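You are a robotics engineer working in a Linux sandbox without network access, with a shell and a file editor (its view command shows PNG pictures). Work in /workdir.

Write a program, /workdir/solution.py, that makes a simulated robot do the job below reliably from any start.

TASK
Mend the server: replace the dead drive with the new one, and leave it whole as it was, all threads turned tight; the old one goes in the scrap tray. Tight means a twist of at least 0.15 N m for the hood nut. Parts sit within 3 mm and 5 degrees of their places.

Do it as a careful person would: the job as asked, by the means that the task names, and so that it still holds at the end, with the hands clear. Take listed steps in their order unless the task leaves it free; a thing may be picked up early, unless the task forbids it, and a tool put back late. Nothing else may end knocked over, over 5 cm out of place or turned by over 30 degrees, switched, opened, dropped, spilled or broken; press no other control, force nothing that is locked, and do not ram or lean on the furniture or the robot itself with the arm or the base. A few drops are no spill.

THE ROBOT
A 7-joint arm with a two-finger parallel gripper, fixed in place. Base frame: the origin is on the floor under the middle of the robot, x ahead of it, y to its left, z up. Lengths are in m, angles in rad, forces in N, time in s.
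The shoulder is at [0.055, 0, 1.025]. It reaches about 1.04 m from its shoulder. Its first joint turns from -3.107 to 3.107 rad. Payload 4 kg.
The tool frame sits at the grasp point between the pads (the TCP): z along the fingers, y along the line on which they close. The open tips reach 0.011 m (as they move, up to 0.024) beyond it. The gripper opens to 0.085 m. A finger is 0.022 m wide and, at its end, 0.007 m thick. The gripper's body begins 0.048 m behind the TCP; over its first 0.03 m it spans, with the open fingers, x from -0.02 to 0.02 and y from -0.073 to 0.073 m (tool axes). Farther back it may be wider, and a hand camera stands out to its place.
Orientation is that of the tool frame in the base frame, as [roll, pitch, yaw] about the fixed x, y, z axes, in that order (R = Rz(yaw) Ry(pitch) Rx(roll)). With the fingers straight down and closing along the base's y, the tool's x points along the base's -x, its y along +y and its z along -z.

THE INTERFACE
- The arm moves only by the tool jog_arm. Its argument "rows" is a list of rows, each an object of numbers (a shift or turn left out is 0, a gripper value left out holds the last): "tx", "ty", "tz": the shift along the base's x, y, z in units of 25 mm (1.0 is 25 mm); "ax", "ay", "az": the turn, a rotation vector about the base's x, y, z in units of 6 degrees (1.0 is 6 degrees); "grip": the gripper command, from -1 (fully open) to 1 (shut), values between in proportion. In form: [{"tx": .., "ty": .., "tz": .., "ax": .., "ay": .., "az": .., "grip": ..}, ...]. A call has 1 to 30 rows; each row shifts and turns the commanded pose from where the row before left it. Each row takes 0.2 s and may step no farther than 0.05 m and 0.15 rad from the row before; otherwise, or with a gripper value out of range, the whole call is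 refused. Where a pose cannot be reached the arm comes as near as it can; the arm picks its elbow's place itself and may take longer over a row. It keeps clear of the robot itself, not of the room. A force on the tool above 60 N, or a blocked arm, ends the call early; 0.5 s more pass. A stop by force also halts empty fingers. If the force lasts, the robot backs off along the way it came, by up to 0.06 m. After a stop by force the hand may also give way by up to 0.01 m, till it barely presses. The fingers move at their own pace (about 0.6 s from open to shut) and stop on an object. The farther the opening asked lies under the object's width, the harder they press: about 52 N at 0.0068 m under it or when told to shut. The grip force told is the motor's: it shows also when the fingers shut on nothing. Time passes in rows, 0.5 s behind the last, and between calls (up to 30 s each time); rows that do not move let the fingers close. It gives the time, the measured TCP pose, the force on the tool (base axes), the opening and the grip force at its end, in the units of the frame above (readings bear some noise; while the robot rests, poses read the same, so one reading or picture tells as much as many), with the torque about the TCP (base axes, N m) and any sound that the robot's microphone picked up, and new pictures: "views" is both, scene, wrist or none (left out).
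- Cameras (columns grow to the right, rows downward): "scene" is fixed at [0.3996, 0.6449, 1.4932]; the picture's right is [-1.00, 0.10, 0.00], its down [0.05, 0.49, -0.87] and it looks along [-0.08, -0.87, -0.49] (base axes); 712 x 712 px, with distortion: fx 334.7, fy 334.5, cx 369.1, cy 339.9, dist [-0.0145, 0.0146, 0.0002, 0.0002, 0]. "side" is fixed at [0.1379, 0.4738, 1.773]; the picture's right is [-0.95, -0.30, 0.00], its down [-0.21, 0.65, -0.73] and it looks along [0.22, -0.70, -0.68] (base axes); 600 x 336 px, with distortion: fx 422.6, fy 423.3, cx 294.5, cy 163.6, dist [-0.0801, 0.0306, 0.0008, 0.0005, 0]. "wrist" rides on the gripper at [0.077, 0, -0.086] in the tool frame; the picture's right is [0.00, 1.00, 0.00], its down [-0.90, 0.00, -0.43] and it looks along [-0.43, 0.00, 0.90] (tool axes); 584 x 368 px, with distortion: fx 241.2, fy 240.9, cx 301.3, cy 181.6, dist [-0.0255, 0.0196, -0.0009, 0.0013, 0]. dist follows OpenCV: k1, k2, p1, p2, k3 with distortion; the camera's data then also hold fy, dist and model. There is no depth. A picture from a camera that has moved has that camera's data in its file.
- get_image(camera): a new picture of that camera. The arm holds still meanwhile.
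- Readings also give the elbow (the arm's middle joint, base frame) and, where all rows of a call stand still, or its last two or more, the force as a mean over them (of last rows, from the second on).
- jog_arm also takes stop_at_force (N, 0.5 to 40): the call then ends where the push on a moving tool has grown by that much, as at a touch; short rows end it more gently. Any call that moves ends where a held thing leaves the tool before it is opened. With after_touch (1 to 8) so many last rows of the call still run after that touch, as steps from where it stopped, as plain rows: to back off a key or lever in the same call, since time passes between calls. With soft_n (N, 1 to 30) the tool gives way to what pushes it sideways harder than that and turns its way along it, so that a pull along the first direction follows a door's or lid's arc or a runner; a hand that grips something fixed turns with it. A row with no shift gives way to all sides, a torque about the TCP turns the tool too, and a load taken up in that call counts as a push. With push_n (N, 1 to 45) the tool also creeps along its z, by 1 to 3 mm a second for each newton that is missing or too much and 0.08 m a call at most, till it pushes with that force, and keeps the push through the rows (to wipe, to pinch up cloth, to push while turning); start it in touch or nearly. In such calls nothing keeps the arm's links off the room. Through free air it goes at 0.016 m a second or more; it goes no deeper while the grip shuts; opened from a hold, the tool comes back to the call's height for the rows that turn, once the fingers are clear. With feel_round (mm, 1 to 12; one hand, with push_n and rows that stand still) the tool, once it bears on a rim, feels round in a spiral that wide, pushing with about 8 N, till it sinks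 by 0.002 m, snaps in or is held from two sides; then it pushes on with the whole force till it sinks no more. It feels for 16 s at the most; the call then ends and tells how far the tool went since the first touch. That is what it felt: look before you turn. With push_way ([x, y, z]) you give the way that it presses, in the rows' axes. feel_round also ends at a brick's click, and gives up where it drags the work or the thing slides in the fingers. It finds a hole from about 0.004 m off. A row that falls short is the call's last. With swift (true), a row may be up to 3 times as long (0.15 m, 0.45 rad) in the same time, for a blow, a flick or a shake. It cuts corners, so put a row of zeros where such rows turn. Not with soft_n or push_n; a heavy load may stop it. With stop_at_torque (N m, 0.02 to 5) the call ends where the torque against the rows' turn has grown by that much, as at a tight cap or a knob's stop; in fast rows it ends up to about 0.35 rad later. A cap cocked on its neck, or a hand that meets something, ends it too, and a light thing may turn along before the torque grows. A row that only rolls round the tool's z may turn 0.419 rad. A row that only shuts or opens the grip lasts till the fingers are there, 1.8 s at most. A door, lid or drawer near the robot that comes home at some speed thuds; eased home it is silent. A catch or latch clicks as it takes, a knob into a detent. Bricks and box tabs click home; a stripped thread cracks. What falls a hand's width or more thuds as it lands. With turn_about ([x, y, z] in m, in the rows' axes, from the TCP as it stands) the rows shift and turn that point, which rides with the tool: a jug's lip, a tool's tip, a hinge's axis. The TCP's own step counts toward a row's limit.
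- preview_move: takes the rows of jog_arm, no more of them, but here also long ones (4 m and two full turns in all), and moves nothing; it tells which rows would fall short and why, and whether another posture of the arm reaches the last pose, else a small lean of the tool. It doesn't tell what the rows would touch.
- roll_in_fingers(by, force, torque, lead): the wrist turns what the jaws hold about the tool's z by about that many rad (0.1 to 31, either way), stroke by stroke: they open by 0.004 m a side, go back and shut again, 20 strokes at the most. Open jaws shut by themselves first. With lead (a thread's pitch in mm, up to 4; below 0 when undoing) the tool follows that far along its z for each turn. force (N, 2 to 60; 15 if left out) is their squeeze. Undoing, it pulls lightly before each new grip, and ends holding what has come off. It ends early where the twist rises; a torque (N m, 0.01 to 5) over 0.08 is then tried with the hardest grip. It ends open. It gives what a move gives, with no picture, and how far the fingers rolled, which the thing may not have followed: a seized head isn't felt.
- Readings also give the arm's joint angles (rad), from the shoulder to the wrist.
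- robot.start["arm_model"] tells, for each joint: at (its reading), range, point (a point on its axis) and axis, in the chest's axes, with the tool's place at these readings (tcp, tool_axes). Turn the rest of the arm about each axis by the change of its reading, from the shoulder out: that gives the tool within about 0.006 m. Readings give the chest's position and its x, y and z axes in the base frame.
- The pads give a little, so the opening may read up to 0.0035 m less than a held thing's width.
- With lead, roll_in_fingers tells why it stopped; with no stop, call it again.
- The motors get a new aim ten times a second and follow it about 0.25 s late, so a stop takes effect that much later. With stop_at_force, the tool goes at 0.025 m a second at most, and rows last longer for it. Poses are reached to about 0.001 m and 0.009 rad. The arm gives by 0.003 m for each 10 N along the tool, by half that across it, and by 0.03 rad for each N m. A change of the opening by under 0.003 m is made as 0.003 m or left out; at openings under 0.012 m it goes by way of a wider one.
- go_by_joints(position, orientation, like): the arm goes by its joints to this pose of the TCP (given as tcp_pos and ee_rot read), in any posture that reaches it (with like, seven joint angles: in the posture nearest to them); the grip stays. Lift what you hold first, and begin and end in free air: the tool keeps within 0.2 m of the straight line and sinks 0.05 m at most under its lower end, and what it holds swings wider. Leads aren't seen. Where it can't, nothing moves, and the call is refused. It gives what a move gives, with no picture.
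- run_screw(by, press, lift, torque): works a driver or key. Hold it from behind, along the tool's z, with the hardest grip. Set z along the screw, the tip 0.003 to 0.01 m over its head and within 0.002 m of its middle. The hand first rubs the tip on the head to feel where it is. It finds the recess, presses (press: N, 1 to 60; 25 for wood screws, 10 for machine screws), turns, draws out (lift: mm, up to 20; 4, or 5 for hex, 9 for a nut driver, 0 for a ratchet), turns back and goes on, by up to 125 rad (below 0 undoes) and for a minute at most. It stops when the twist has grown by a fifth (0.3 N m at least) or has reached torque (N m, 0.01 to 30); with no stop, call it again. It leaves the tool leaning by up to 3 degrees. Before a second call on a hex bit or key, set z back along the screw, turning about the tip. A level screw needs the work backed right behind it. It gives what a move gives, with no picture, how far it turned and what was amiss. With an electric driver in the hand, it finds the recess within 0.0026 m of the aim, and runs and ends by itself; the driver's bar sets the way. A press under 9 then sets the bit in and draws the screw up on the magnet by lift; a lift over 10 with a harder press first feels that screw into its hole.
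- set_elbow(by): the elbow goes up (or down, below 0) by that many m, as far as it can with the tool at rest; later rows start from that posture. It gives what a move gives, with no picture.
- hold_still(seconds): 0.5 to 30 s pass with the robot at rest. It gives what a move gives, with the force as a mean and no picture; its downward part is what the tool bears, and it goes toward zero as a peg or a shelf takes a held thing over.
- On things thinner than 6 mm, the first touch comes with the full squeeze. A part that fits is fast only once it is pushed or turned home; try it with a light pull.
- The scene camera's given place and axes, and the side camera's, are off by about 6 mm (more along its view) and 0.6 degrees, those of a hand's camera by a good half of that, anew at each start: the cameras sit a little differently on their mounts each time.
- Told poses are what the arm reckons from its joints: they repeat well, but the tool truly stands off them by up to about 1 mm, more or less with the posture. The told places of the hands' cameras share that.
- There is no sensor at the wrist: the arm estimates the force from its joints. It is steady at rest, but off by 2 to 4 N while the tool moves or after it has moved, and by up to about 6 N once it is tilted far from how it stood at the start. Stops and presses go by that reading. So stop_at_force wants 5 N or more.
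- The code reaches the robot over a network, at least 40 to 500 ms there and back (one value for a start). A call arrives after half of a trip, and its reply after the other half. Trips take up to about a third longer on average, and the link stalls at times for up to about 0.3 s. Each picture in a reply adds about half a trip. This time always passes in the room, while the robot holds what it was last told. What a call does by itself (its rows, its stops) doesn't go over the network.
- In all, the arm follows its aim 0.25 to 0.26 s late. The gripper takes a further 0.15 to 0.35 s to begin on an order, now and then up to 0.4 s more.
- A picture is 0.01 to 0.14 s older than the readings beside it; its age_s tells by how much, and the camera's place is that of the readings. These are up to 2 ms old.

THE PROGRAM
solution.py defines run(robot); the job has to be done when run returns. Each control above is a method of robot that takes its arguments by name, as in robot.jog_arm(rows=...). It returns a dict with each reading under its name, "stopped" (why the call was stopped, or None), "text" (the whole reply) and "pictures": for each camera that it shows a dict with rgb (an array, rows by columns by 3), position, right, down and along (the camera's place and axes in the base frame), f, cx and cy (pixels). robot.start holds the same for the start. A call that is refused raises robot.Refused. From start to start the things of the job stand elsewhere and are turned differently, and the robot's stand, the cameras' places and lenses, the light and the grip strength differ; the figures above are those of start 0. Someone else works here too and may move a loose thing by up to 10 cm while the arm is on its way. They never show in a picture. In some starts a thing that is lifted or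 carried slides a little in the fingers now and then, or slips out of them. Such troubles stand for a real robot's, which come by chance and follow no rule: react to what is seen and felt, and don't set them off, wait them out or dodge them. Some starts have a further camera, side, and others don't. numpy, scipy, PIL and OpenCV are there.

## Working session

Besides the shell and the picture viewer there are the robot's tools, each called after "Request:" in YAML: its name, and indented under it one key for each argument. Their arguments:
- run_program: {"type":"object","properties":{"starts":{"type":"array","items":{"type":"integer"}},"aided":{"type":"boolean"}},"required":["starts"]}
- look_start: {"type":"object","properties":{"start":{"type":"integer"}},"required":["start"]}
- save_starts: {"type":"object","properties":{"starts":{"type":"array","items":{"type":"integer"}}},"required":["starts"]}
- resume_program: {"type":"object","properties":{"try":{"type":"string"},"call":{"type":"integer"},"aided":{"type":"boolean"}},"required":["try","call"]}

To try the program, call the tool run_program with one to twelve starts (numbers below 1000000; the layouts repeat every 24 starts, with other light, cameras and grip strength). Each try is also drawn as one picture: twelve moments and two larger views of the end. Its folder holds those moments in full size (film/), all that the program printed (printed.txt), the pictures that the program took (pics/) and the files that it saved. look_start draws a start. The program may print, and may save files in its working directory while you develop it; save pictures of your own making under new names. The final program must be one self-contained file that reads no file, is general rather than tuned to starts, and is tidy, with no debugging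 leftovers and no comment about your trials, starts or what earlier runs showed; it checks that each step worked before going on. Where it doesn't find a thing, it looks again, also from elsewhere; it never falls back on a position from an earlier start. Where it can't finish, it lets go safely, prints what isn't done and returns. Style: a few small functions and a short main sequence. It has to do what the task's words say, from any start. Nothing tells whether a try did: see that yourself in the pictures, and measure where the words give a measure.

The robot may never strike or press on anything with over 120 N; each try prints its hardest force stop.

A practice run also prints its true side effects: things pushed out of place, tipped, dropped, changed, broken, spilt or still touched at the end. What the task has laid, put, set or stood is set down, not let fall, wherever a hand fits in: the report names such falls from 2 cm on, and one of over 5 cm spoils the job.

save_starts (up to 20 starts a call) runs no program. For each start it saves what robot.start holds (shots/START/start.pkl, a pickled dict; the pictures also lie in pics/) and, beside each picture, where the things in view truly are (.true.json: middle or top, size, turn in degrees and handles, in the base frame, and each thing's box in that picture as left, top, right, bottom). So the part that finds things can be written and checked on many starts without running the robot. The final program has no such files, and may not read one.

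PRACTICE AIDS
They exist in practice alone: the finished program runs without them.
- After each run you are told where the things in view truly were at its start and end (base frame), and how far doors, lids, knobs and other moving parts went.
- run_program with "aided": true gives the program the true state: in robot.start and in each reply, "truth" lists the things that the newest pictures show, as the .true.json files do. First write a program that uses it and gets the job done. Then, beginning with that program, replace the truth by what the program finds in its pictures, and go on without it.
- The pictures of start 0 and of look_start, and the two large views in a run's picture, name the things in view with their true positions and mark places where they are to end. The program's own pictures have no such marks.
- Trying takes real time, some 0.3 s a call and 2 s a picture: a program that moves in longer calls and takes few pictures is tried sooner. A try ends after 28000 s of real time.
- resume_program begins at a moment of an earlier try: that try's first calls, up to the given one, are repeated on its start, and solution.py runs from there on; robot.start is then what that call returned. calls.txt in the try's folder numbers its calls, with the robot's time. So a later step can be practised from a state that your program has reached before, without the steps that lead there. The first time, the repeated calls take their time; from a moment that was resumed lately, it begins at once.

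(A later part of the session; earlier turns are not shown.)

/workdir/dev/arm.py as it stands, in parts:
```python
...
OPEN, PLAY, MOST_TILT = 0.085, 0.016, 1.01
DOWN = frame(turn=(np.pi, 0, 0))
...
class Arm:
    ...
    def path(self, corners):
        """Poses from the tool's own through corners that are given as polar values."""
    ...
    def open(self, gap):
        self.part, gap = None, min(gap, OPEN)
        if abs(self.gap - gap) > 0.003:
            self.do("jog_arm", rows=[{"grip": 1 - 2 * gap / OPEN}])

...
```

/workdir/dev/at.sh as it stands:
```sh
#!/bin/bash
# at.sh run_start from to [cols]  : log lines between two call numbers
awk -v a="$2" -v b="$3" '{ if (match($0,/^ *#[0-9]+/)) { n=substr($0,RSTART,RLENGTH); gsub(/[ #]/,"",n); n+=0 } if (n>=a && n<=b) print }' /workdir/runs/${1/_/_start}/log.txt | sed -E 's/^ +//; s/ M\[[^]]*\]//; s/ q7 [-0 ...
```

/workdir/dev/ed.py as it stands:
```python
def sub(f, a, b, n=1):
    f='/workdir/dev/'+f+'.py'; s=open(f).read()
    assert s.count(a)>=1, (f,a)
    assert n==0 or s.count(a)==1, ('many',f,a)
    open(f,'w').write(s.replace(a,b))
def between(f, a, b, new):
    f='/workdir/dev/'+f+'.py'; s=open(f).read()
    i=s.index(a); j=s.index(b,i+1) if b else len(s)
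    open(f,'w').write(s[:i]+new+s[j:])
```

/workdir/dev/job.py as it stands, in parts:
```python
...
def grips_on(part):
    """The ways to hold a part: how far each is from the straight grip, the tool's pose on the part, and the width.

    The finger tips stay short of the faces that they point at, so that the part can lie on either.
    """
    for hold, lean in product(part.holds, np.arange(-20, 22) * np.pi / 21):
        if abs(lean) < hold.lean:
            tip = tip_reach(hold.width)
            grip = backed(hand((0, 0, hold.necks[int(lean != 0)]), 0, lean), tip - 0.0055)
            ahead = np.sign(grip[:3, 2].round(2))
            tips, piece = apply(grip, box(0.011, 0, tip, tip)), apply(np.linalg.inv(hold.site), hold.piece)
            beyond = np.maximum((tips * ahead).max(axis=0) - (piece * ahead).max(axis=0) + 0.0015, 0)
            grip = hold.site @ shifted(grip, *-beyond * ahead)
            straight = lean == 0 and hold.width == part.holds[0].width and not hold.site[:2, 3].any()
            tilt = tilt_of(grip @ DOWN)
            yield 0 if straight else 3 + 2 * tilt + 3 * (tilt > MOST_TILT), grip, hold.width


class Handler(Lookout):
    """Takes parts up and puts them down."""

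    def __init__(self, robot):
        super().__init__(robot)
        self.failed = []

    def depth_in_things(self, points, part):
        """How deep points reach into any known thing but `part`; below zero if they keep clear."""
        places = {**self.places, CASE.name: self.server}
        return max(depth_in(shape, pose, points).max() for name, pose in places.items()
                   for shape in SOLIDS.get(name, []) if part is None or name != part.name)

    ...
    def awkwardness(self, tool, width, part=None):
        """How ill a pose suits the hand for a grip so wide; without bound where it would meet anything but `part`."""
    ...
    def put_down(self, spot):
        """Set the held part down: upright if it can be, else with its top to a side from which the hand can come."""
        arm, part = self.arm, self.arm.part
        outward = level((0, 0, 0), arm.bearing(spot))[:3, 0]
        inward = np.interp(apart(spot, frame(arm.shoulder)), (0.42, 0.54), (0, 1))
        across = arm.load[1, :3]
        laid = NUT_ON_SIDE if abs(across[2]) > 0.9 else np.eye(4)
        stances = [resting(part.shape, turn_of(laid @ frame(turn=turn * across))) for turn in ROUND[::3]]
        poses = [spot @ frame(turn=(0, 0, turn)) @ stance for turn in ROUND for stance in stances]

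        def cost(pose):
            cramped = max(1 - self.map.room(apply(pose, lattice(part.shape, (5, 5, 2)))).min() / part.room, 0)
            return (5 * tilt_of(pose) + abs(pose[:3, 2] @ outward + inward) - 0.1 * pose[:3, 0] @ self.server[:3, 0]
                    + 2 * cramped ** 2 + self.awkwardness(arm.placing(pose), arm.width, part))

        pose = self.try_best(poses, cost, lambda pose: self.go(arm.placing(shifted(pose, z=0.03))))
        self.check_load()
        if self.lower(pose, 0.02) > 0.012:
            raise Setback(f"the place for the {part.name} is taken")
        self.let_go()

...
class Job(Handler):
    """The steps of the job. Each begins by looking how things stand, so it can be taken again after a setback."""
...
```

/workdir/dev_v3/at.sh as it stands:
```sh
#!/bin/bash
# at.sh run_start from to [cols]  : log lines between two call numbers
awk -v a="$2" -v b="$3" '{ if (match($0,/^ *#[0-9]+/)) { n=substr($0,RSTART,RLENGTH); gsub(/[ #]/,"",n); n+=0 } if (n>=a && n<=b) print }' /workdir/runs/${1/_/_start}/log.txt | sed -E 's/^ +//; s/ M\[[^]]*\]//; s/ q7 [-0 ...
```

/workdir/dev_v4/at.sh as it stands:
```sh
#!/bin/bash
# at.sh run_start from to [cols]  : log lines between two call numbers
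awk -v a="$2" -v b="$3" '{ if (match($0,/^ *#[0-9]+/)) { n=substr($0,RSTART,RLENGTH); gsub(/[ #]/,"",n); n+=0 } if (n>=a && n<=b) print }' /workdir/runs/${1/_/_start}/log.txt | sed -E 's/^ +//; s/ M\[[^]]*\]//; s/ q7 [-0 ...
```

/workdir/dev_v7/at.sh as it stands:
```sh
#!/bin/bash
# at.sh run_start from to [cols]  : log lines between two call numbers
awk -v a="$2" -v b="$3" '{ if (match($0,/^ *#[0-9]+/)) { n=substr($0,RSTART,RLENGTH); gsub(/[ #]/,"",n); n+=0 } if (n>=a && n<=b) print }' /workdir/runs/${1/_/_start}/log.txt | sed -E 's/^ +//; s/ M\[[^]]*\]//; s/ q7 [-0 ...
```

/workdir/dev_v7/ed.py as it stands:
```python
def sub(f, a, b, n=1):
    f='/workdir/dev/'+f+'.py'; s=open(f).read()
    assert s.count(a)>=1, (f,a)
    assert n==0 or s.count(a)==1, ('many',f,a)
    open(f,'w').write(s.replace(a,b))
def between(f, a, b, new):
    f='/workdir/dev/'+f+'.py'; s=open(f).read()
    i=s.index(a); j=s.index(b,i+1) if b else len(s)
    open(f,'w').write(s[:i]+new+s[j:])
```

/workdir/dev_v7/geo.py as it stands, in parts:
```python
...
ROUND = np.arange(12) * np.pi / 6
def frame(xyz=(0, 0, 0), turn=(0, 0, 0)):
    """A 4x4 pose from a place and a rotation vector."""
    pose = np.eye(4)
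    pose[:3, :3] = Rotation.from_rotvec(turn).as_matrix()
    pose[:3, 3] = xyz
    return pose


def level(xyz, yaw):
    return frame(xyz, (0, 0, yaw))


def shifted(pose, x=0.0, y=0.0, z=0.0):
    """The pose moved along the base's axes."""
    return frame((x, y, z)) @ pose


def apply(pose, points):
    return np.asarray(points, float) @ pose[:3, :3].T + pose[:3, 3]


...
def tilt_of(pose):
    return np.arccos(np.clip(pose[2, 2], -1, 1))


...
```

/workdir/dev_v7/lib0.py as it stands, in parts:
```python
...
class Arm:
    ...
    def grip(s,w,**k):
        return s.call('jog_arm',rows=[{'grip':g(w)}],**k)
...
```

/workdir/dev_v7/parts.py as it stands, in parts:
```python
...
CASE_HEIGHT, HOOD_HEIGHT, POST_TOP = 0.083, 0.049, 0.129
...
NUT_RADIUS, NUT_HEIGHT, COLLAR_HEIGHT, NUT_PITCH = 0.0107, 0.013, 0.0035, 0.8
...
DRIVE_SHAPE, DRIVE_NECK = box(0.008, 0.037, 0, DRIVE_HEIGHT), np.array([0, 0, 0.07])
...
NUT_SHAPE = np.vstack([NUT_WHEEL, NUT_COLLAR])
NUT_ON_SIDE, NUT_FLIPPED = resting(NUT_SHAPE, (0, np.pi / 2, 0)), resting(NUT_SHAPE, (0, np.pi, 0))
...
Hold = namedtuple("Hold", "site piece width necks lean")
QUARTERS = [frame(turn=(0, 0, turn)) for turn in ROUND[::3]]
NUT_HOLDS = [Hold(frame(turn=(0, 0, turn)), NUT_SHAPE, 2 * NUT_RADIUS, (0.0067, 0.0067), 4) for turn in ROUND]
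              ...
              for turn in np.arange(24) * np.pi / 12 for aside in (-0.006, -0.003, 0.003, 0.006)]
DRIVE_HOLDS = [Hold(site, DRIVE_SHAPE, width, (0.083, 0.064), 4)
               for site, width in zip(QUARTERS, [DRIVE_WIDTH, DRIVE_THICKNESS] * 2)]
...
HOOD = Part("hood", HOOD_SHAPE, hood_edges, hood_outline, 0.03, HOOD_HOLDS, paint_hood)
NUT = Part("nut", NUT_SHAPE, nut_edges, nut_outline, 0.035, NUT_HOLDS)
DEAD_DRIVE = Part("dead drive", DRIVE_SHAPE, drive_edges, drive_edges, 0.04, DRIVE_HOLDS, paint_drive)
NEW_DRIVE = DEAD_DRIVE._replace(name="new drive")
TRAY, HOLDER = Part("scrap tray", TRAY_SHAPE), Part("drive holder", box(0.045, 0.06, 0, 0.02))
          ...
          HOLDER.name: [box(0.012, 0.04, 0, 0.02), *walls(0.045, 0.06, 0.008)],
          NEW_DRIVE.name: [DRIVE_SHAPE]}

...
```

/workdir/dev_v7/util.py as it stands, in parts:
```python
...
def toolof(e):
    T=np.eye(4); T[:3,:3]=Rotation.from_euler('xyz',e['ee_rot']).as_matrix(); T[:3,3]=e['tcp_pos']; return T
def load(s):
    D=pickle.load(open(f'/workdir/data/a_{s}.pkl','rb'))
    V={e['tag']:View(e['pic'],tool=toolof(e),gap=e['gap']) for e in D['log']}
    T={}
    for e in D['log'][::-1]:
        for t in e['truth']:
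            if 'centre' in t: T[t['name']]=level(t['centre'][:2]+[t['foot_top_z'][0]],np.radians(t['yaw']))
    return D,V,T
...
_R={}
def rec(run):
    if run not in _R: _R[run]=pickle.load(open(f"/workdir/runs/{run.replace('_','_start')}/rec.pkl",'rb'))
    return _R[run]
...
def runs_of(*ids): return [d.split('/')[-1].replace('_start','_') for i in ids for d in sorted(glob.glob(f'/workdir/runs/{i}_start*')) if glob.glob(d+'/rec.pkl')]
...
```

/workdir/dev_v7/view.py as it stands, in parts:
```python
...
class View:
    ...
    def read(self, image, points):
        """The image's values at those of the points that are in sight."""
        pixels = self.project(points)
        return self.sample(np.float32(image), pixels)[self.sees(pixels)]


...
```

View /workdir/pics/a.jpg

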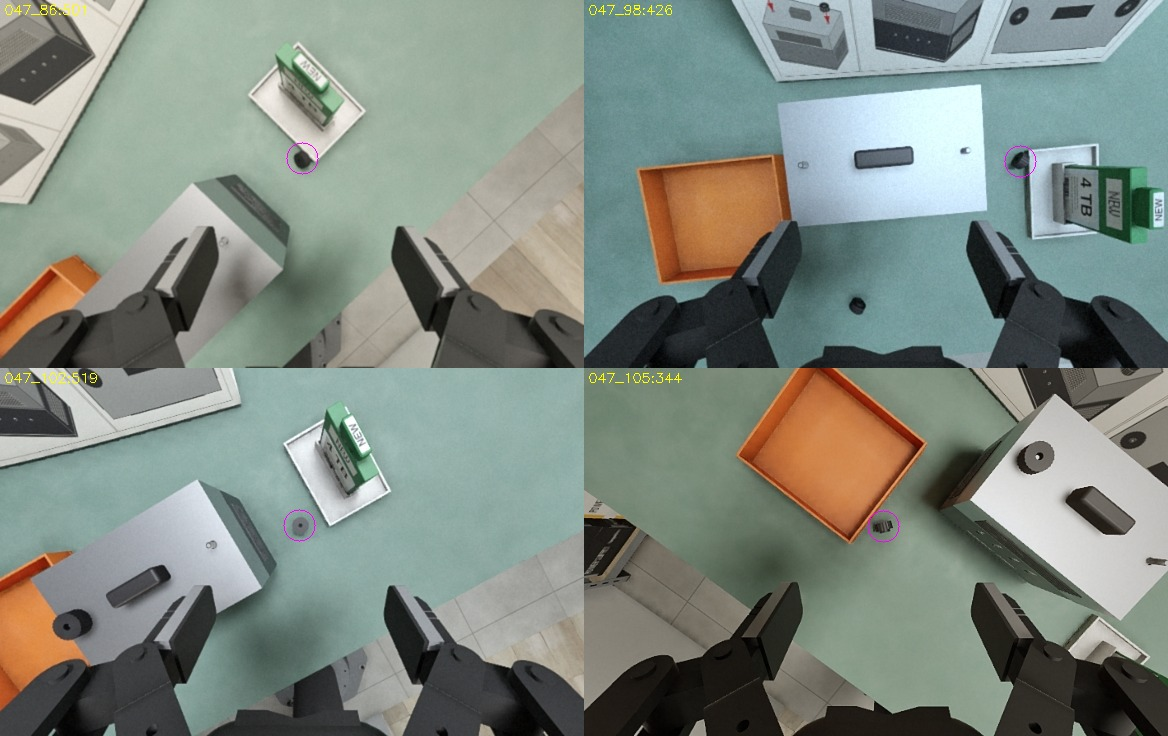

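```bash
cd /workdir; cat > dev/t91.py <<'E'
exec(open('/workdir/dev/util.py').read())
run=sys.argv[1]; R=rec(run); last=None
for n in range(int(sys.argv[2]),min(int(sys.argv[3]),len(R))):
    r=R[n][2]
    if 'joint angles' not in r or R[n][0]=='get_image': continue
    q=np.array(r['joint angles'])
    if last is None or np.abs(q-last)[[2,4]].max()>0.25:
        T=toolof(r); print(n,R[n][0][:8],q.round(2).tolist(),'r',round(np.hypot(T[0,3]-0.055,T[1,3]),2),'z',round(T[2,3],2),'lean',round(tilt_of(T@frame(turn=(np.pi,0,0))),2)); last=q
E
python3 dev/t91.py 047_102 0 490; echo; python3 dev/t91.py 047_98 180 470; python3 - <<'E'
exec(open('/workdir/dev/util.py').read())
print(rec('047_102')[0][2]['arm_model']['range'])
# share of runs in which joint 5 or 3 ends far from its usual value
for run in runs_of('045','046','047'):
    Q=np.array([x[2]['joint angles'] for x in rec(run) if 'joint angles' in x[2]]); _R.pop(run)
    print(run,np.abs(Q[:,[2,4]]).max(0).round(1),np.abs(Q[-1,[2,4]]).round(1),end=' | ')
E
```

```text
0 start [0.09, 0.23, 0.56, 1.51, -0.12, 1.44, -2.67] r 0.41 z 1.08 lean 0.0
12 jog_arm [-0.28, 0.14, 0.29, 1.36, -0.06, 1.29, 0.05] r 0.48 z 1.17 lean 0.35
15 jog_arm [-0.98, 0.16, 0.8, 1.38, -0.17, 1.31, 0.15] r 0.48 z 1.17 lean 0.35
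20 jog_arm [-0.76, 0.71, 0.6, 1.89, -0.59, 0.72, -0.65] r 0.44 z 0.79 lean 0.0
26 jog_arm [-0.78, 0.38, 0.4, 1.78, -0.27, 0.67, 0.24] r 0.52 z 0.96 lean 0.35
33 jog_arm [-0.74, 0.71, 0.7, 1.09, -0.44, 1.48, -0.99] r 0.57 z 1.0 lean 0.0
39 jog_arm [-0.82, 0.62, 0.3, 1.38, -0.18, 1.17, 0.36] r 0.54 z 0.93 lean 0.01
48 jog_arm [-1.13, 0.7, -0.06, 1.21, 0.04, 1.23, 1.86] r 0.57 z 0.93 lean 0.0
54 jog_arm [-0.86, 0.14, 0.27, 1.37, -0.06, 1.28, 0.05] r 0.48 z 1.17 lean 0.35
72 jog_arm [-1.33, 0.64, 0.33, 1.32, -0.34, 0.88, 0.35] r 0.65 z 0.96 lean 0.35
81 jog_arm [-0.8, 0.14, 0.34, 1.38, -0.07, 1.29, 0.07] r 0.48 z 1.17 lean 0.35
84 jog_arm [-0.45, 0.14, 0.09, 1.37, -0.01, 1.28, 0.01] r 0.48 z 1.17 lean 0.35
87 jog_arm [-1.12, 0.15, 0.63, 1.39, -0.13, 1.29, 0.12] r 0.48 z 1.17 lean 0.35
90 jog_arm [-0.86, 0.37, 0.3, 1.78, -0.2, 0.66, 0.18] r 0.52 z 0.96 lean 0.35
103 roll_in_ [-1.23, 0.74, -0.49, 1.34, 0.36, 1.15, 2.48] r 0.55 z 0.9 lean 0.01
107 roll_in_ [-1.08, 0.7, -0.2, 1.34, 0.13, 1.12, 1.52] r 0.55 z 0.9 lean 0.01
109 roll_in_ [-1.34, 0.8, -0.75, 1.31, 0.54, 1.24, 2.97] r 0.55 z 0.91 lean 0.01
114 jog_arm [-1.22, 0.72, -0.48, 1.29, 0.32, 1.22, 1.99] r 0.55 z 0.93 lean 0.01
115 jog_arm [-0.93, 0.66, 0.07, 1.31, -0.04, 1.18, 0.03] r 0.55 z 0.93 lean 0.01
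116 jog_arm [-0.73, 0.68, 0.44, 1.32, -0.29, 1.2, -1.24] r 0.55 z 0.93 lean 0.0
125 jog_arm [-0.45, 0.14, 0.09, 1.36, -0.01, 1.29, 0.01] r 0.48 z 1.17 lean 0.35
128 jog_arm [-1.12, 0.15, 0.62, 1.38, -0.12, 1.29, 0.1] r 0.48 z 1.17 lean 0.35
131 jog_arm [-0.87, 0.37, 0.28, 1.79, -0.18, 0.65, 0.16] r 0.52 z 0.96 lean 0.35
153 jog_arm [-1.12, 0.15, 0.62, 1.38, -0.13, 1.29, 0.12] r 0.48 z 1.17 lean 0.35
156 jog_arm [-0.85, 0.37, 0.31, 1.79, -0.19, 0.66, 0.17] r 0.52 z 0.96 lean 0.35
169 roll_in_ [-1.38, 0.81, -0.4, 1.18, 0.31, 1.22, 2.75] r 0.59 z 0.9 lean 0.01
181 jog_arm [-1.03, 0.75, 0.32, 1.15, -0.22, 1.27, -0.06] r 0.59 z 0.93 lean 0.0
193 jog_arm [-1.13, 0.15, 0.62, 1.38, -0.13, 1.3, 0.12] r 0.48 z 1.17 lean 0.35
196 jog_arm [-0.86, 0.37, 0.29, 1.78, -0.19, 0.66, 0.17] r 0.52 z 0.96 lean 0.35
218 jog_arm [-1.11, 0.15, 0.63, 1.38, -0.12, 1.29, 0.11] r 0.48 z 1.17 lean 0.35
221 jog_arm [-0.85, 0.37, 0.31, 1.79, -0.2, 0.66, 0.18] r 0.52 z 0.96 lean 0.35
244 jog_arm [-0.96, 0.44, -0.11, 1.71, 0.05, 1.0, 1.88] r 0.44 z 0.93 lean 0.0
253 jog_arm [-0.84, 0.56, 0.16, 1.47, -0.1, 1.11, 0.92] r 0.51 z 0.93 lean 0.0
262 roll_in_ [-0.54, 0.79, 0.83, 1.36, -0.6, 1.25, -1.96] r 0.55 z 0.9 lean 0.01
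266 roll_in_ [-0.69, 0.71, 0.51, 1.39, -0.38, 1.13, -0.99] r 0.55 z 0.9 lean 0.02
268 roll_in_ [-0.54, 0.78, 0.8, 1.38, -0.57, 1.22, -2.03] r 0.55 z 0.9 lean 0.0
271 jog_arm [-0.87, 0.65, 0.18, 1.3, -0.11, 1.19, 0.26] r 0.55 z 0.93 lean 0.0
284 jog_arm [-1.16, 0.15, 0.58, 1.38, -0.12, 1.29, 0.1] r 0.48 z 1.17 lean 0.35
287 jog_arm [-0.89, 0.37, 0.25, 1.79, -0.16, 0.66, 0.15] r 0.52 z 0.96 lean 0.35
310 jog_arm [-1.08, 0.59, 0.55, 1.51, -0.32, 1.13, -0.4] r 0.5 z 0.93 lean 0.01
316 jog_arm [-0.79, 0.14, 0.36, 1.37, -0.07, 1.29, 0.06] r 0.48 z 1.17 lean 0.35
320 jog_arm [-0.44, 0.14, 0.1, 1.37, -0.01, 1.28, 0.01] r 0.48 z 1.17 lean 0.35
323 jog_arm [-1.1, 0.15, 0.64, 1.38, -0.13, 1.29, 0.11] r 0.48 z 1.17 lean 0.35
326 jog_arm [-0.84, 0.37, 0.32, 1.78, -0.21, 0.67, 0.19] r 0.52 z 0.96 lean 0.35
349 jog_arm [-0.0, 0.82, 1.3, 2.22, 0.0, 0.14, -1.13] r 0.47 z 0.93 lean 0.9
350 jog_arm [-0.17, 1.16, 0.99, 2.26, -0.1, -0.17, -1.36] r 0.47 z 0.79 lean 0.9
358 jog_arm [-1.53, 0.67, -0.02, 1.91, 0.09, 0.14, -1.27] r 0.56 z 0.81 lean 0.43
359 jog_arm [-2.17, 1.14, -0.49, 1.09, -0.26, 1.06, -1.32] r 0.63 z 0.8 lean 0.67
367 jog_arm [-1.8, 0.57, -0.71, 1.61, 0.28, 0.79, -0.6] r 0.55 z 0.95 lean 0.33
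368 jog_arm [-1.61, 0.47, -0.76, 1.76, 0.54, 0.73, -0.47] r 0.52 z 0.96 lean 0.35
379 jog_arm [-1.35, 1.11, 0.06, 0.51, 0.42, 1.74, -1.95] r 0.64 z 0.93 lean 0.52
390 jog_arm [-1.6, 0.77, -0.06, 1.77, 1.08, 0.2, -1.3] r 0.62 z 0.8 lean 0.52
397 jog_arm [-1.66, 0.5, -0.84, 1.76, 0.62, 0.75, -0.53] r 0.52 z 0.96 lean 0.35
408 jog_arm [-0.68, 0.84, 1.2, 2.22, 0.62, -0.62, -1.24] r 0.59 z 0.93 lean 0.97
409 jog_arm [-0.76, 1.28, 1.03, 2.22, 0.26, -0.9, -1.23] r 0.59 z 0.78 lean 0.97
417 jog_arm [-0.7, 1.28, 1.28, 2.0, 0.97, -0.66, -0.77] r 0.61 z 0.8 lean 0.79
418 jog_arm [-0.69, 1.36, 1.44, 1.71, 1.74, -0.81, -0.05] r 0.61 z 0.8 lean 0.61
419 jog_arm [-0.69, 1.19, 1.62, 1.56, 2.0, -1.03, -0.1] r 0.63 z 0.93 lean 0.6
422 jog_arm [-0.71, 1.41, 1.4, 1.66, 1.72, -0.78, -0.02] r 0.63 z 0.77 lean 0.6
426 jog_arm [-0.31, 1.08, 1.77, 1.77, 1.85, -1.35, -1.54] r 0.54 z 0.95 lean 0.39
439 jog_arm [-1.16, 1.35, 1.47, 1.06, 1.8, -1.59, -2.5] r 0.64 z 0.8 lean 0.0
451 jog_arm [-0.16, 0.72, 2.0, 1.39, 2.16, -1.75, -2.36] r 0.48 z 1.17 lean 0.35
461 jog_arm [-0.2, 0.92, 1.66, 1.81, 1.94, -1.3, -2.16] r 0.52 z 0.96 lean 0.35
468 jog_arm [-0.65, 1.06, 1.4, 1.16, 2.1, -1.64, -2.14] r 0.59 z 0.93 lean 0.0
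489 jog_arm [-0.12, 0.66, 1.93, 1.39, 2.24, -1.68, -2.41] r 0.48 z 1.17 lean 0.35

180 jog_arm [-0.88, 0.9, 0.28, 0.86, -0.22, 1.41, -0.3] r 0.64 z 0.93 lean 0.0
190 jog_arm [-0.36, 0.15, -0.03, 1.36, 0.0, 1.29, 0.0] r 0.48 z 1.17 lean 0.35
193 jog_arm [-1.02, 0.14, 0.52, 1.38, -0.11, 1.29, 0.09] r 0.48 z 1.17 lean 0.35
196 jog_arm [-0.74, 0.5, 0.22, 1.56, -0.17, 0.75, 0.14] r 0.59 z 0.96 lean 0.35
218 jog_arm [-0.99, 0.15, 0.55, 1.37, -0.12, 1.3, 0.1] r 0.48 z 1.17 lean 0.35
221 jog_arm [-0.72, 0.5, 0.24, 1.56, -0.19, 0.76, 0.15] r 0.59 z 0.96 lean 0.35
257 jog_arm [-0.97, 0.15, 0.56, 1.37, -0.11, 1.3, 0.1] r 0.48 z 1.17 lean 0.35
260 jog_arm [-0.72, 0.5, 0.25, 1.56, -0.19, 0.75, 0.15] r 0.59 z 0.96 lean 0.35
285 jog_arm [-1.42, 0.32, -0.83, 2.44, -0.39, -0.29, 0.6] r 0.44 z 0.93 lean 0.75
286 jog_arm [-1.54, 1.58, -1.49, 2.53, -0.76, -1.5, 1.58] r 0.45 z 0.79 lean 0.74
293 jog_arm [-1.56, 1.35, -1.76, 2.42, -1.12, -1.42, 1.67] r 0.47 z 0.89 lean 0.75
296 jog_arm [-1.67, 0.8, -1.97, 1.34, -2.05, -1.78, 2.35] r 0.48 z 1.17 lean 0.35
306 jog_arm [-1.56, 1.07, -1.58, 1.52, -1.81, -1.39, 2.26] r 0.59 z 0.96 lean 0.34
329 jog_arm [-1.7, 0.75, -1.91, 1.33, -2.11, -1.72, 2.39] r 0.48 z 1.17 lean 0.35
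338 jog_arm [-1.56, 1.09, -1.62, 1.52, -1.78, -1.41, 2.26] r 0.59 z 0.96 lean 0.35
363 jog_arm [-1.68, 1.08, -1.74, 2.4, -1.25, -1.15, 1.64] r 0.45 z 0.93 lean 0.75
364 jog_arm [-1.53, 1.44, -1.35, 2.51, -0.7, -1.35, 1.45] r 0.45 z 0.79 lean 0.75
372 jog_arm [-1.8, 1.18, -1.82, 2.17, -1.61, -1.07, 1.66] r 0.47 z 0.93 lean 0.62
373 jog_arm [-1.96, 1.37, -1.75, 1.71, -2.36, -1.26, 1.3] r 0.44 z 0.93 lean 0.72
377 jog_arm [-1.99, 1.66, -1.48, 1.66, -2.26, -1.17, 1.29] r 0.43 z 0.77 lean 0.82
381 jog_arm [-1.61, 1.14, -1.68, 1.54, -1.82, -1.43, 2.14] r 0.57 z 0.96 lean 0.32
399 jog_arm [-2.21, 1.18, -1.7, 2.05, -2.24, -0.88, 0.45] r 0.41 z 0.93 lean 0.67
401 jog_arm [-2.15, 1.36, -1.37, 2.15, -1.88, -0.64, 0.36] r 0.41 z 0.8 lean 0.67
409 jog_arm [-2.15, 1.18, -1.68, 2.05, -2.21, -0.84, 0.39] r 0.42 z 0.93 lean 0.68
411 jog_arm [-1.69, 0.79, -1.95, 1.35, -2.06, -1.76, 2.32] r 0.48 z 1.17 lean 0.35
422 jog_arm [-1.56, 1.1, -1.62, 1.53, -1.77, -1.42, 2.25] r 0.59 z 0.96 lean 0.35
438 jog_arm [-1.84, 0.93, -1.89, 2.15, -1.93, -1.33, 1.89] r 0.39 z 0.96 lean 0.35
447 jog_arm [-1.06, 0.68, -1.29, 2.43, -1.57, -1.45, 0.54] r 0.39 z 0.93 lean 0.82
448 jog_arm [-0.79, 1.14, -0.91, 2.51, -1.2, -1.66, 0.09] r 0.39 z 0.79 lean 0.82
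456 jog_arm [-0.94, 0.96, -0.85, 2.21, -1.46, -1.37, 1.54] r 0.43 z 0.8 lean 0.74
457 jog_arm [-1.17, 1.29, -1.23, 1.86, -1.56, -1.88, 3.06] r 0.45 z 0.8 lean 0.73
[[-3.05433, 3.05433], [-2.19911, 2.19911], [-3.05433, 3.05433], [0.03491, 2.53073], [-3.05433, 3.05433], [-2.04204, 2.04204], [-3.05433, 3.05433]]
045_85 [1.  0.7] [0.2 0.2] | 045_86 [1.3 1.2] [0.3 0.2] | 045_87 [1.3 1.3] [0.9 0.2] | 045_88 [0.9 0.6] [0.3 0.2] | 045_89 [1.2 0.8] [0.3 0.2] | 045_90 [1.  0.7] [0.3 0.2] | 045_91 [1.  0.8] [0.2 0.2] | 045_92 [1.  0.7] [0.3 0.2] | 045_93 [0.7 0.6] [0.1 0.1] | 045_94 [1.  0.7] [0.1 0.1] | 045_95 [1.  0.8] [0.2 0.2] | 045_96 [1.  0.6] [0.1 0.1] | 046_100 [1.8 1.5] [1.4 1.1] | 046_101 [1.  0.5] [0.2 0.2] | 046_102 [2.3 1.6] [0.9 0.1] | 046_103 [1.  0.6] [0.3 0.2] | 046_104 [1.  0.7] [0.2 0.2] | 046_105 [1.2 1.1] [0.2 0.2] | 046_106 [1.  0.7] [0.2 0.2] | 046_86 [1.  0.7] [0.1 0.1] | 046_87 [0.8 0.7] [0.3 0.2] | 046_97 [1.  0.7] [0.3 0.3] | 046_98 [1.2 2.7] [0.1 0.1] | 046_99 [1.1 0.9] [0.3 0.2] | 047_102 [2.  2.3] [1.5 2. ] | 047_104 [0.8 0.6] [0.4 0.2] | 047_105 [0.8 0.6] [0.3 0.2] | 047_86 [1.6 2.2] [0.1 0.1] | 047_87 [0.9 0.9] [0.1 0.1] | 047_89 [1.1 0.8] [0. 0.] | 047_90 [1.  0.7] [0.4 0.3] | 047_91 [0.9 0.7] [0.3 0.2] | 047_96 [0.9 0.7] [0.2 0.1] | 047_98 [2.  2.5] [1.4 1.7] | 
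```

```bash
cd /workdir; dev/at.sh 047_98 284 292 210 | grep -v "^>" | head -24; echo ======; dev/at.sh 047_86 278 292 170 | head -44
```

```text
#285 t778 x7  p[0.4145,-0.2603,0.9285] F[-1.5,-1.9,0.0] gap 0.0372 gf 0.0 
#286 t784 x28 saf=12 p[0.4167,-0.2619,0.7944] F[-1.7,-1.3,-0.1] gap 0.0372 gf 0.0 
#287 get_image 
best (<0.4479,-0.2799,0.7530 y180.0 t0.000>,0.8571)
#288 t785 x1  p[0.4154,-0.2623,0.794] F[-1.3,-1.2,-0.5] gap 0.0372 gf 0.1 
< line_up <0.4479,-0.2799,0.7530 y180.0 t0.000>
#289 t788 x12 saf=8 p[0.4352,-0.2729,0.7684] F[-2.4,-2.5,0.0] gap 0.0372 gf 0.1 
#290 t789 grip=1.00  p[0.4342,-0.2725,0.7694] F[-1.9,-2.0,2.2] gap 0.0 gf 31.6 
TRUTH hood nut1 [0.456,-0.285,0.746] y-45.0 t180
#291 t790 hold_still seconds=0.5 p[0.4342,-0.2725,0.7694] F[-1.9,-2.1,2.3] gap 0.0 gf 30.5 
#292 t792 grip=0.12  p[0.4343,-0.2724,0.7682] F[-1.7,-2.9,0.6] gap 0.038 gf 0.0 
! take the fingers missed the nut
======
#279 t864 x15  p[0.2769,0.3582,0.9284] F[-0.6,3.4,-0.4] gap 0.0372 gf 0.0 
#280 t870 x28 saf=12 p[0.2769,0.3579,0.7917] F[-0.3,2.2,-0.5] gap 0.0372 gf 0.1 
#281 get_image 
best (<0.3240,0.3848,0.7513 y-148.9 t1.571>,0.4688)
#282 t871 x1  p[0.2799,0.3578,0.7908] F[-0.9,2.1,-0.3] gap 0.0372 gf 0.0 
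#283 get_image 
best (<0.3240,0.3846,0.7513 y-148.9 t1.571>,0.5938)
#284 t873 x1  p[0.2797,0.3578,0.7908] F[-0.9,2.2,-0.2] gap 0.0372 gf 0.1 
< line_up <0.3240,0.3846,0.7513 y-148.9 t1.571>
#285 t876 x12 saf=8 p[0.3022,0.3711,0.7673] F[-1.3,1.8,-0.2] gap 0.0372 gf 0.1 
#286 t877 grip=1.00  p[0.3019,0.371,0.7674] F[-1.2,1.6,-0.1] gap 0.022 gf 43.8 
TRUTH hood nut1 [0.317,0.382,0.751] y130.0 t90
#287 t878 hold_still seconds=0.5 p[0.3019,0.371,0.7674] F[-1.1,1.7,0.0] gap 0.022 gf 44.1 
< try_best (4.4960,<-0.0150,-0.0000,0.0264 y180.0 t0.748>,0.0214)
> lift 0.0300
#288 t881 x8 saf=15 p[0.301,0.3705,0.7967] F[0.6,2.0,-0.1] gap 0.022 gf 43.0 
TRUTH hood nut1 [0.316,0.381,0.78] y133.0 t90
> park <0.3218,0.3844,0.7513 y-148.9 t1.571>
> free_spot <0.3218,0.3844,0.7513 y-0.0 t0.000> [(160,3)] 0.0800
< free_spot <0.2250,0.4000,0.7406 y-0.0 t0.000>
> put_down <0.2250,0.4000,0.7406 y-0.0 t0.000>
> try_best (<0.2250,0.4000,0.7406 y-0.0 t0.000>,<0.2187,0.4000,0.7513 y-89.9 t1.571>,<0.2250,0.4000,0.7533 y-179.7 t0.001>) _ _
> is_free [0.9937,0.4425,0.8002,-0.3593,-0.7412,-0.4504] [1.2143,0.4268,0.8002,-0.6976,-0.2609,1.9298]
< is_free True
TRUTH hood nut1 [0.316,0.381,0.78] y130.0 t90
#290 t884 x30  p[0.2957,0.3731,0.7997] F[0.5,2.0,0.8] gap 0.0 gf 31.8 stopped in row 11: the held thing left the tool; 
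TRUTH hood nut1 [0.319,0.393,0.749] y-173.0 t23
#291 t886 hold_still seconds=1.5 p[0.2958,0.3731,0.7997] F[0.7,1.9,0.8] gap 0.0 gf 32.0 
TRUTH hood nut1 [0.315,0.39,0.746] y-172.0 t0
! try_best the nut slipped out of the fingers
> free_hand
> lift 0.1600
#292 t893 x30 saf=15 p[0.2962,0.3735,0.9169] F[0.1,2.3,0.2] gap 0.0 gf 32.4 
```

```bash
cd /workdir; dev/at.sh 047_102 436 449 190 | head -36; echo =====; dev/at.sh 047_87 318 326 170 | head -24
```

```text
#436 t1289 grip=0.12  p[0.0282,-0.593,0.9581] F[0.9,0.9,-3.1] gap 0.038 gf 0.1 
> line_up nut <0.0257,-0.6360,0.7400 y0.0 t0.000> <0.0000,-0.0000,0.0253 y-90.0 t0.000> 0.0350
#438 t1291 x5  p[0.0251,-0.6358,0.9275] F[0.3,-0.9,-2.1] gap 0.038 gf 0.1 
#439 t1297 x26 saf=12 p[0.0256,-0.6359,0.7995] F[-0.1,-0.3,-0.6] gap 0.038 gf 0.1 
#440 get_image 
best (<0.0253,-0.6341,0.7526 y180.0 t0.000>,0.4531)
best (<0.0253,-0.6355,0.7400 y-0.0 t0.000>,0.8824)
#441 t1298 x1  p[0.0257,-0.6359,0.8004] F[-0.2,-0.3,-0.5] gap 0.038 gf 0.1 
< line_up <0.0253,-0.6355,0.7400 y-0.0 t0.000>
#442 t1301 x12 saf=8 p[0.0248,-0.6352,0.7655] F[-1.1,-1.6,-1.1] gap 0.038 gf 0.1 
#443 t1302 grip=1.00  p[0.0248,-0.6352,0.7654] F[-1.2,-1.5,-1.1] gap 0.0221 gf 35.0 
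TRUTH hood nut2 [0.026,-0.636,0.747] y90.0 t0
#444 t1303 hold_still seconds=0.5 p[0.0248,-0.6352,0.7654] F[-1.1,-1.6,-1.1] gap 0.0221 gf 34.4 
< try_best (0,<0.0000,-0.0000,0.0253 y-90.0 t0.000>,0.0214)
> lift 0.0200
#445 t1305 x6 saf=15 p[0.0252,-0.6359,0.7863] F[0.1,-0.1,-4.4] gap 0.0221 gf 34.7 
TRUTH hood nut2 [0.026,-0.636,0.767] y90.0 t0
> over_stud 0.0640
> line_up server <0.3272,-0.4946,0.7400 y-134.8 t0.000> <0.0640,0.0000,0.1575 y90.0 t0.000> 0.0350
> is_free [-1.6255,0.6366,0.7954,0.0008,-0.0013,0.0542] [-1.1807,0.5841,0.9325,-0.0,-0.0,0.3994]
< is_free False
> is_free [-1.6255,0.6366,0.7954,0.0008,-0.0013,0.0542] [-1.6255,0.6366,0.7954,-0.0,-0.0,0.3994]
< is_free True
#447 t1312 x30  p[0.2272,-0.5723,0.9314] F[-0.7,-0.9,-2.4] gap 0.0 gf 28.1 heard: thud | stopped in row 30: the held thing left the tool; 
TRUTH hood nut2 [0.22,-0.575,0.75] y146.0 t0
#448 t1314 hold_still seconds=1.5 p[0.2274,-0.5724,0.9311] F[-0.9,-0.7,-2.6] gap 0.0 gf 28.2 
TRUTH hood nut2 [0.22,-0.575,0.746] y146.0 t0
! line_up the nut slipped out of the fingers
> free_hand
> lift 0.1600
#449 t1315 x1 saf=15 p[0.2274,-0.5724,0.9311] F[-1.1,-0.7,-2.6] gap 0.0 gf 28.5 
> put_nut_on 0.0640
> map_bench
=====
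#318 t917 x1  p[0.2008,-0.5396,0.8007] F[-0.8,-2.2,-0.5] gap 0.0376 gf 0.2 
< line_up <0.2007,-0.5395,0.7403 y-0.0 t0.000>
#319 t920 x12 saf=8 p[0.2005,-0.5397,0.7656] F[-1.5,-2.3,-1.2] gap 0.0376 gf 0.1 
#320 t922 grip=1.00  p[0.2006,-0.5398,0.766] F[-1.2,-2.1,-0.8] gap 0.022 gf 49.6 
TRUTH hood nut2 [0.201,-0.54,0.747] y93.0 t0
#321 t923 hold_still seconds=0.5 p[0.2006,-0.5398,0.766] F[-1.3,-2.4,-0.7] gap 0.022 gf 49.7 
< try_best (0,<-0.0000,-0.0000,0.0253 y150.0 t0.000>,0.0214)
> lift 0.0200
#322 t925 x6 saf=15 p[0.201,-0.5393,0.7866] F[-1.3,-2.7,-4.5] gap 0.022 gf 49.7 
TRUTH hood nut2 [0.201,-0.54,0.767] y93.0 t0
> over_stud -0.0640
> line_up server <0.3735,-0.5463,0.7403 y-138.6 t0.000> <-0.0640,0.0000,0.1575 y90.0 t0.000> 0.0350
> is_free [-1.3154,0.5575,0.796,-0.0008,0.0017,-2.3485] [-0.9482,0.6202,0.9328,-0.0,-0.0,0.1004]
< is_free False
> is_free [-1.3154,0.5575,0.796,-0.0008,0.0017,-2.3485] [-1.3154,0.5575,0.796,-0.0,-0.0,0.1004]
< is_free False
#324 t930 x30  p[0.2204,-0.5405,0.9276] F[-1.7,-2.4,-1.5] gap 0.0 gf 40.2 heard: thud | stopped in row 20: the held thing left the tool; 
TRUTH hood nut2 [0.075,-0.556,0.749] y54.0 t35
#325 t932 hold_still seconds=1.5 p[0.2203,-0.5405,0.9275] F[-2.0,-2.3,-1.9] gap 0.0 gf 40.0 
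TRUTH hood nut2 [0.075,-0.553,0.746] y68.0 t0
! line_up the nut slipped out of the fingers
> free_hand
> lift 0.1600
#326 t933 x1 saf=15 p[0.2203,-0.5405,0.9275] F[-1.9,-2.6,-1.9] gap 0.0 gf 40.0 
```

```bash
cd /workdir; grep -n "def resting" -A6 dev/geo.py; cat > dev/t92.py <<'E'
# coverage of grips for nuts that lie against things
import sys,pickle,time,numpy as np
src=''.join(open(f'/workdir/dev/{f}.py').read() for f in 'head geo view parts arm job'.split()); exec(src)
class Rb: pass
rb=Rb(); rb.start=pickle.load(open('/workdir/runs/047_start90/rec.pkl','rb'))[0][2]
J=Job(rb); J.bench=0.74
class M:
    def room(self,p): return np.ones(len(p))
J.map=M(); rng=np.random.default_rng(0); G=list(grips_on(NUT)); print(len(G)); out={}; t0=time.time()
for k in range(int(sys.argv[1])):
    J.server=level((0.055,0.56,0.74),rng.uniform(-0.3,0.3))
    tray=J.server@level((-rng.uniform(0.22,0.28),rng.uniform(-0.08,0.02),0),rng.uniform(-0.3,0.3))
    hold=J.server@level((rng.uniform(0.19,0.25),rng.uniform(-0.1,0.02),0),rng.uniform(-0.3,0.3))
    J.places={HOOD.name:shifted(J.server,z=CASE_HEIGHT),TRAY.name:tray,HOLDER.name:hold}
    thing=['server','tray','holder'][k%3]; P,hx,hy={'server':(J.server,.08,.05),'tray':(tray,.085,.075),'holder':(hold,.045,.06)}[thing]
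    kind=['flat','flipped','side','side'][k//3%4]
    st=frame(turn=(0,0,rng.uniform(0,6.28)))@{'flat':np.eye(4),'flipped':NUT_FLIPPED,'side':NUT_ON_SIDE}[kind]
    pts=apply(st,NUT_SHAPE); g=rng.choice([0,0,0.003,0.008,0.015])
    side=rng.integers(3); u=rng.uniform(-1,1)
    xy=[(u*hx,-hy-g-pts[:,1].max()),(hx+g-pts[:,0].min(),u*hy),(-hx-g-pts[:,0].max(),u*hy)][side]
    pose=P@frame((*xy,0))@st
    if J.depth_in_things(apply(pose,NUT_SHAPE),NUT)>0.0005: continue
    c=np.array([d+J.awkwardness(pose@grip,w,NUT) for d,grip,w in G])
    out.setdefault((thing,kind),[]).append(int(np.isfinite(c).sum()))
for k,v in sorted(out.items()): print(k,f'none {np.mean(np.array(v)==0):.2f} of {len(v)}',sorted(v)[:12])
print(time.time()-t0)
E
python3 dev/t92.py 180
```

```text
85:def resting(shape, turn):
86-    """The pose in which a shape that is turned so lies on the ground, round the origin."""
87-    points = apply(frame(turn=turn), shape)
88-    middle = (points.min(axis=0) + points.max(axis=0)) / 2
89-    return frame((-middle[0], -middle[1], -points[:, 2].min()), turn)
90-
91-
684
('holder', 'flat') none 0.00 of 10 [14, 17, 42, 42, 72, 76, 80, 87, 106, 116]
('holder', 'flipped') none 0.17 of 6 [0, 1, 2, 13, 33, 37]
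('holder', 'side') none 0.11 of 27 [0, 0, 0, 1, 2, 4, 4, 4, 4, 4, 7, 7]
('server', 'flat') none 0.13 of 15 [0, 0, 2, 3, 5, 5, 6, 6, 6, 7, 11, 11]
('server', 'flipped') none 0.20 of 15 [0, 0, 0, 1, 1, 1, 3, 4, 5, 5, 5, 6]
('server', 'side') none 0.60 of 30 [0, 0, 0, 0, 0, 0, 0, 0, 0, 0, 0, 0]
('tray', 'flat') none 0.00 of 11 [1, 3, 4, 5, 7, 14, 21, 22, 23, 24, 27]
('tray', 'flipped') none 0.08 of 13 [0, 1, 3, 3, 4, 7, 10, 11, 13, 13, 13, 21]
('tray', 'side') none 0.59 of 22 [0, 0, 0, 0, 0, 0, 0, 0, 0, 0, 0, 0]
62.07114315032959
```

```bash
cd /workdir; python3 - <<'E'
import sys; sys.path.insert(0,'/workdir/dev')
from ed import *
between('parts','QUARTERS = [frame','DRIVE_HOLDS = ','''

def nut_holds(stance, neck):
    """Holds all round a nut that lies in this stance. Those off its middle are for tight places."""
    for turn, aside in product(np.arange(24) * np.pi / 12, (0, -0.003, 0.003, -0.006, 0.006)):
        site = np.linalg.inv(stance) @ frame(turn=(0, 0, turn)) @ frame((aside, 0, 0))
        width = np.ptp(NUT_SHAPE @ site[:3, 1]).round(4)
        yield Hold(site, NUT_SHAPE, width, (neck, neck), 0.1 if aside else 1)


QUARTERS = [frame(turn=(0, 0, turn)) for turn in ROUND[::3]]
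NUT_HOLDS = [*nut_holds(np.eye(4), 0.0067), *nut_holds(NUT_FLIPPED, 0.0063), *nut_holds(NUT_ON_SIDE, NUT_RADIUS)]
''')
sub('parts','''          NEW_DRIVE.name: [DRIVE_SHAPE]}''','''          DEAD_DRIVE.name: [DRIVE_SHAPE], NEW_DRIVE.name: [DRIVE_SHAPE]}''')
between('job','            straight = lean == 0 and','\n\nclass Handler','''            tilt, askew = tilt_of(grip @ DOWN), 0.1 < abs(grip[2, 1]) < 0.99
            straight = tilt < 0.01 and hold.width == part.holds[0].width and not hold.site[:2, 3].any()
            yield 0 if straight else 3 + 2 * tilt + 3 * (tilt > MOST_TILT) + 5 * askew, grip, hold.width
''')
sub('job','laid = NUT_ON_SIDE if abs(across[2]) > 0.9 else np.eye(4)','laid = NUT_ON_SIDE if part is NUT and abs(across[2]) > 0.1 else np.eye(4)')
E
grep -n "Hold = namedtuple" -B3 -A16 dev/parts.py | cut -c1-130; python3 dev/t92.py 180
```

```text
94-
95-# A place where the fingers, closing along the y of `site`, can take a piece of a part. They may lean by `lean` at most.
96-# necks: how far up the site's z they take it when they come straight down that axis, and when they lean.
97:Hold = namedtuple("Hold", "site piece width necks lean")
98-
99-
100-def nut_holds(stance, neck):
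101-    """Holds all round a nut that lies in this stance. Those off its middle are for tight places."""
102-    for turn, aside in product(np.arange(24) * np.pi / 12, (0, -0.003, 0.003, -0.006, 0.006)):
103-        site = np.linalg.inv(stance) @ frame(turn=(0, 0, turn)) @ frame((aside, 0, 0))
104-        width = np.ptp(NUT_SHAPE @ site[:3, 1]).round(4)
105-        yield Hold(site, NUT_SHAPE, width, (neck, neck), 0.1 if aside else 1)
106-
107-
108-QUARTERS = [frame(turn=(0, 0, turn)) for turn in ROUND[::3]]
109-NUT_HOLDS = [*nut_holds(np.eye(4), 0.0067), *nut_holds(NUT_FLIPPED, 0.0063), *nut_holds(NUT_ON_SIDE, NUT_RADIUS)]
110-DRIVE_HOLDS = [Hold(site, DRIVE_SHAPE, width, (0.083, 0.064), 4)
111-               for site, width in zip(QUARTERS, [DRIVE_WIDTH, DRIVE_THICKNESS] * 2)]
112-HOOD_HOLDS = [Hold(site, HANDLE_SHAPE, width, (0.056, 0.056), 1)
113-              for site, width in zip(QUARTERS, [HANDLE_WIDTH, HANDLE_LENGTH] * 2)]
1224
('holder', 'flat') none 0.00 of 10 [23, 34, 67, 69, 123, 123, 143, 143, 178, 189]
('holder', 'flipped') none 0.00 of 6 [3, 5, 10, 28, 88, 105]
('holder', 'side') none 0.00 of 27 [7, 10, 15, 16, 18, 23, 26, 30, 31, 34, 36, 36]
('server', 'flat') none 0.13 of 15 [0, 0, 3, 5, 5, 7, 10, 10, 11, 17, 18, 20]
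('server', 'flipped') none 0.13 of 15 [0, 0, 1, 1, 3, 5, 5, 9, 10, 10, 11, 13]
('server', 'side') none 0.27 of 30 [0, 0, 0, 0, 0, 0, 0, 0, 2, 2, 2, 2]
('tray', 'flat') none 0.00 of 11 [2, 6, 8, 10, 16, 26, 29, 29, 30, 34, 40]
('tray', 'flipped') none 0.00 of 13 [6, 7, 12, 13, 19, 22, 29, 29, 30, 37, 43, 68]
('tray', 'side') none 0.09 of 22 [0, 0, 1, 3, 3, 4, 6, 8, 10, 12, 19, 20]
185.16482138633728
```

```bash
cd /workdir; sed -i 's|^    out.setdefault((thing,kind)|    if not np.isfinite(c).any(): print(thing,kind,"side",side,"u",round(u,2),"gap",g,"yaw",round(np.degrees(yaw_of(st))),"tray",(np.linalg.inv(J.server)@tray)[:2,3].round(2),"hold",(np.linalg.inv(J.server)@hold)[:2,3].round(2))\n    out.setdefault((thing,kind)|' dev/t92.py; python3 dev/t92.py 180 | grep -v "none"
```

```text
1224
server flipped side 2 u -0.28 gap 0.0 yaw 140 tray [-0.24 -0.07] hold [ 0.22 -0.06]
server side side 2 u 0.64 gap 0.0 yaw -10 tray [-0.28 -0.08] hold [0.25 0.01]
server flat side 0 u -0.42 gap 0.0 yaw 81 tray [-0.25  0.02] hold [ 0.21 -0.07]
tray side side 2 u 0.18 gap 0.008 yaw -82 tray [-0.25 -0.03] hold [ 0.25 -0.03]
server flat side 1 u 0.18 gap 0.0 yaw 139 tray [-0.25 -0.03] hold [ 0.23 -0.02]
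server side side 2 u -0.14 gap 0.0 yaw 157 tray [-0.23 -0.03] hold [ 0.23 -0.07]
server flipped side 0 u -0.24 gap 0.0 yaw -42 tray [-0.24 -0.02] hold [0.22 0.  ]
server side side 1 u 0.14 gap 0.0 yaw 41 tray [-0.25 -0.07] hold [ 0.22 -0.05]
tray side side 2 u -0.09 gap 0.003 yaw 143 tray [-0.23  0.01] hold [0.25 0.01]
server side side 0 u 0.29 gap 0.0 yaw 55 tray [-0.27  0.01] hold [ 0.24 -0.06]
server side side 1 u -0.62 gap 0.0 yaw -123 tray [-0.24 -0.03] hold [ 0.23 -0.  ]
server side side 2 u 0.72 gap 0.0 yaw -82 tray [-0.22 -0.06] hold [ 0.19 -0.08]
server side side 1 u 0.38 gap 0.0 yaw 146 tray [-0.25 -0.01] hold [0.24 0.02]
server side side 1 u 0.14 gap 0.0 yaw 51 tray [-0.22 -0.03] hold [ 0.23 -0.06]
180.50444531440735
```

```bash
cd /workdir; sed -n 445,452p runs/047_start102/calls.txt | cut -c1-120; cat > solution.py <<'E'
import numpy as np
from scipy.spatial.transform import Rotation as Ro
def run(robot):
    r=robot.hold_still(seconds=0.5); print(r["tcp_pos"],r["joint angles"])
    r=robot.jog_arm(rows=[{"tz":1.0}]*5); print(r["tcp_pos"],r["joint angles"],r["stopped"])
    x,y,_=r["tcp_pos"]; b=np.arctan2(y,x-0.055)
    R=Ro.from_euler("z",b)*Ro.from_euler("y",-0.35)*Ro.from_euler("x",np.pi)
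    r=robot.go_by_joints(position=[0.055+0.5*np.cos(b),0.5*np.sin(b),1.17],orientation=R.as_euler("xyz").tolist(),like=[b,0.2,0,1.4,0,1.3,0])
    print(r["text"][:700])
E
```

```text
445 1302.2 s jog_arm
446 1303.3 s hold_still
447 1305.2 s jog_arm
448 1305.6 s preview_move
449 1312.2 s jog_arm
450 1314.3 s hold_still
451 1315.2 s jog_arm
452 1315.3 s preview_move
```

Request:
resume_program:
  try: "047_start102"
  call: 455
  aided: true

```text
start 102: the program ran to its end; ended at 1336 s after 3 calls; force stops 0; side effects: none; picture: runs/048_start102/film.png
truly, at the start (base frame, m): server case middle [0.328, -0.495, 0.811], turned -135.0 degrees; server hood middle [0.328, -0.495, 0.856], turned -135.0 degrees; new drive middle [0.194, -0.658, 0.801], turned -135.0 degrees; hood nut middle [0.373, -0.45, 0.878], turned -135.0 degrees; hood nut middle [0.283, -0.541, 0.878], turned -135.0 degrees; scrap tray top [0.518, -0.345, 0.744], turned -135.0 degrees; scrap tray middle [0.518, -0.345, 0.757], turned -135.0 degrees
truly, at the end (base frame, m): server case middle [0.328, -0.495, 0.811], turned -135.0 degrees; server hood middle [0.328, -0.495, 0.856], turned -135.0 degrees; new drive middle [0.194, -0.658, 0.801], turned -135.0 degrees; hood nut middle [0.373, -0.45, 0.878], turned 31.0 degrees; hood nut middle [0.22, -0.575, 0.746], turned 146.0 degrees; scrap tray top [0.518, -0.345, 0.744], turned -135.0 degrees
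[0.2876, -0.4226, 1.1702] [-0.155, 0.719, 2.0, 1.391, 2.159, -1.749, -2.361]
[0.2877, -0.4223, 1.2958] [-0.356, 0.524, 1.778, 0.853, 2.238, -1.972, -2.66] None
t: 1335.8
tcp_pos: [0.2961, -0.438, 1.1699]
ee_rot: [3.14, -0.347, -1.068]
ft_force: [0.0, 0.8, -2.4]
wrist_torque: [-0.28, 0.16, -0.06]
finger_gap: 0.0853
grip_force: 0.0
joint angles: [-1.004, 0.187, 0.099, 1.312, -0.028, 1.297, 0.033]
elbow: [0.0979, -0.069, 1.438]
chest position: [0.0, 0.0001, 1.0245]
chest axes: [[1.0, 0.0, 0.0], [0.0, 1.0, 0.0], [0.0, 0.0, 1.0]]
```

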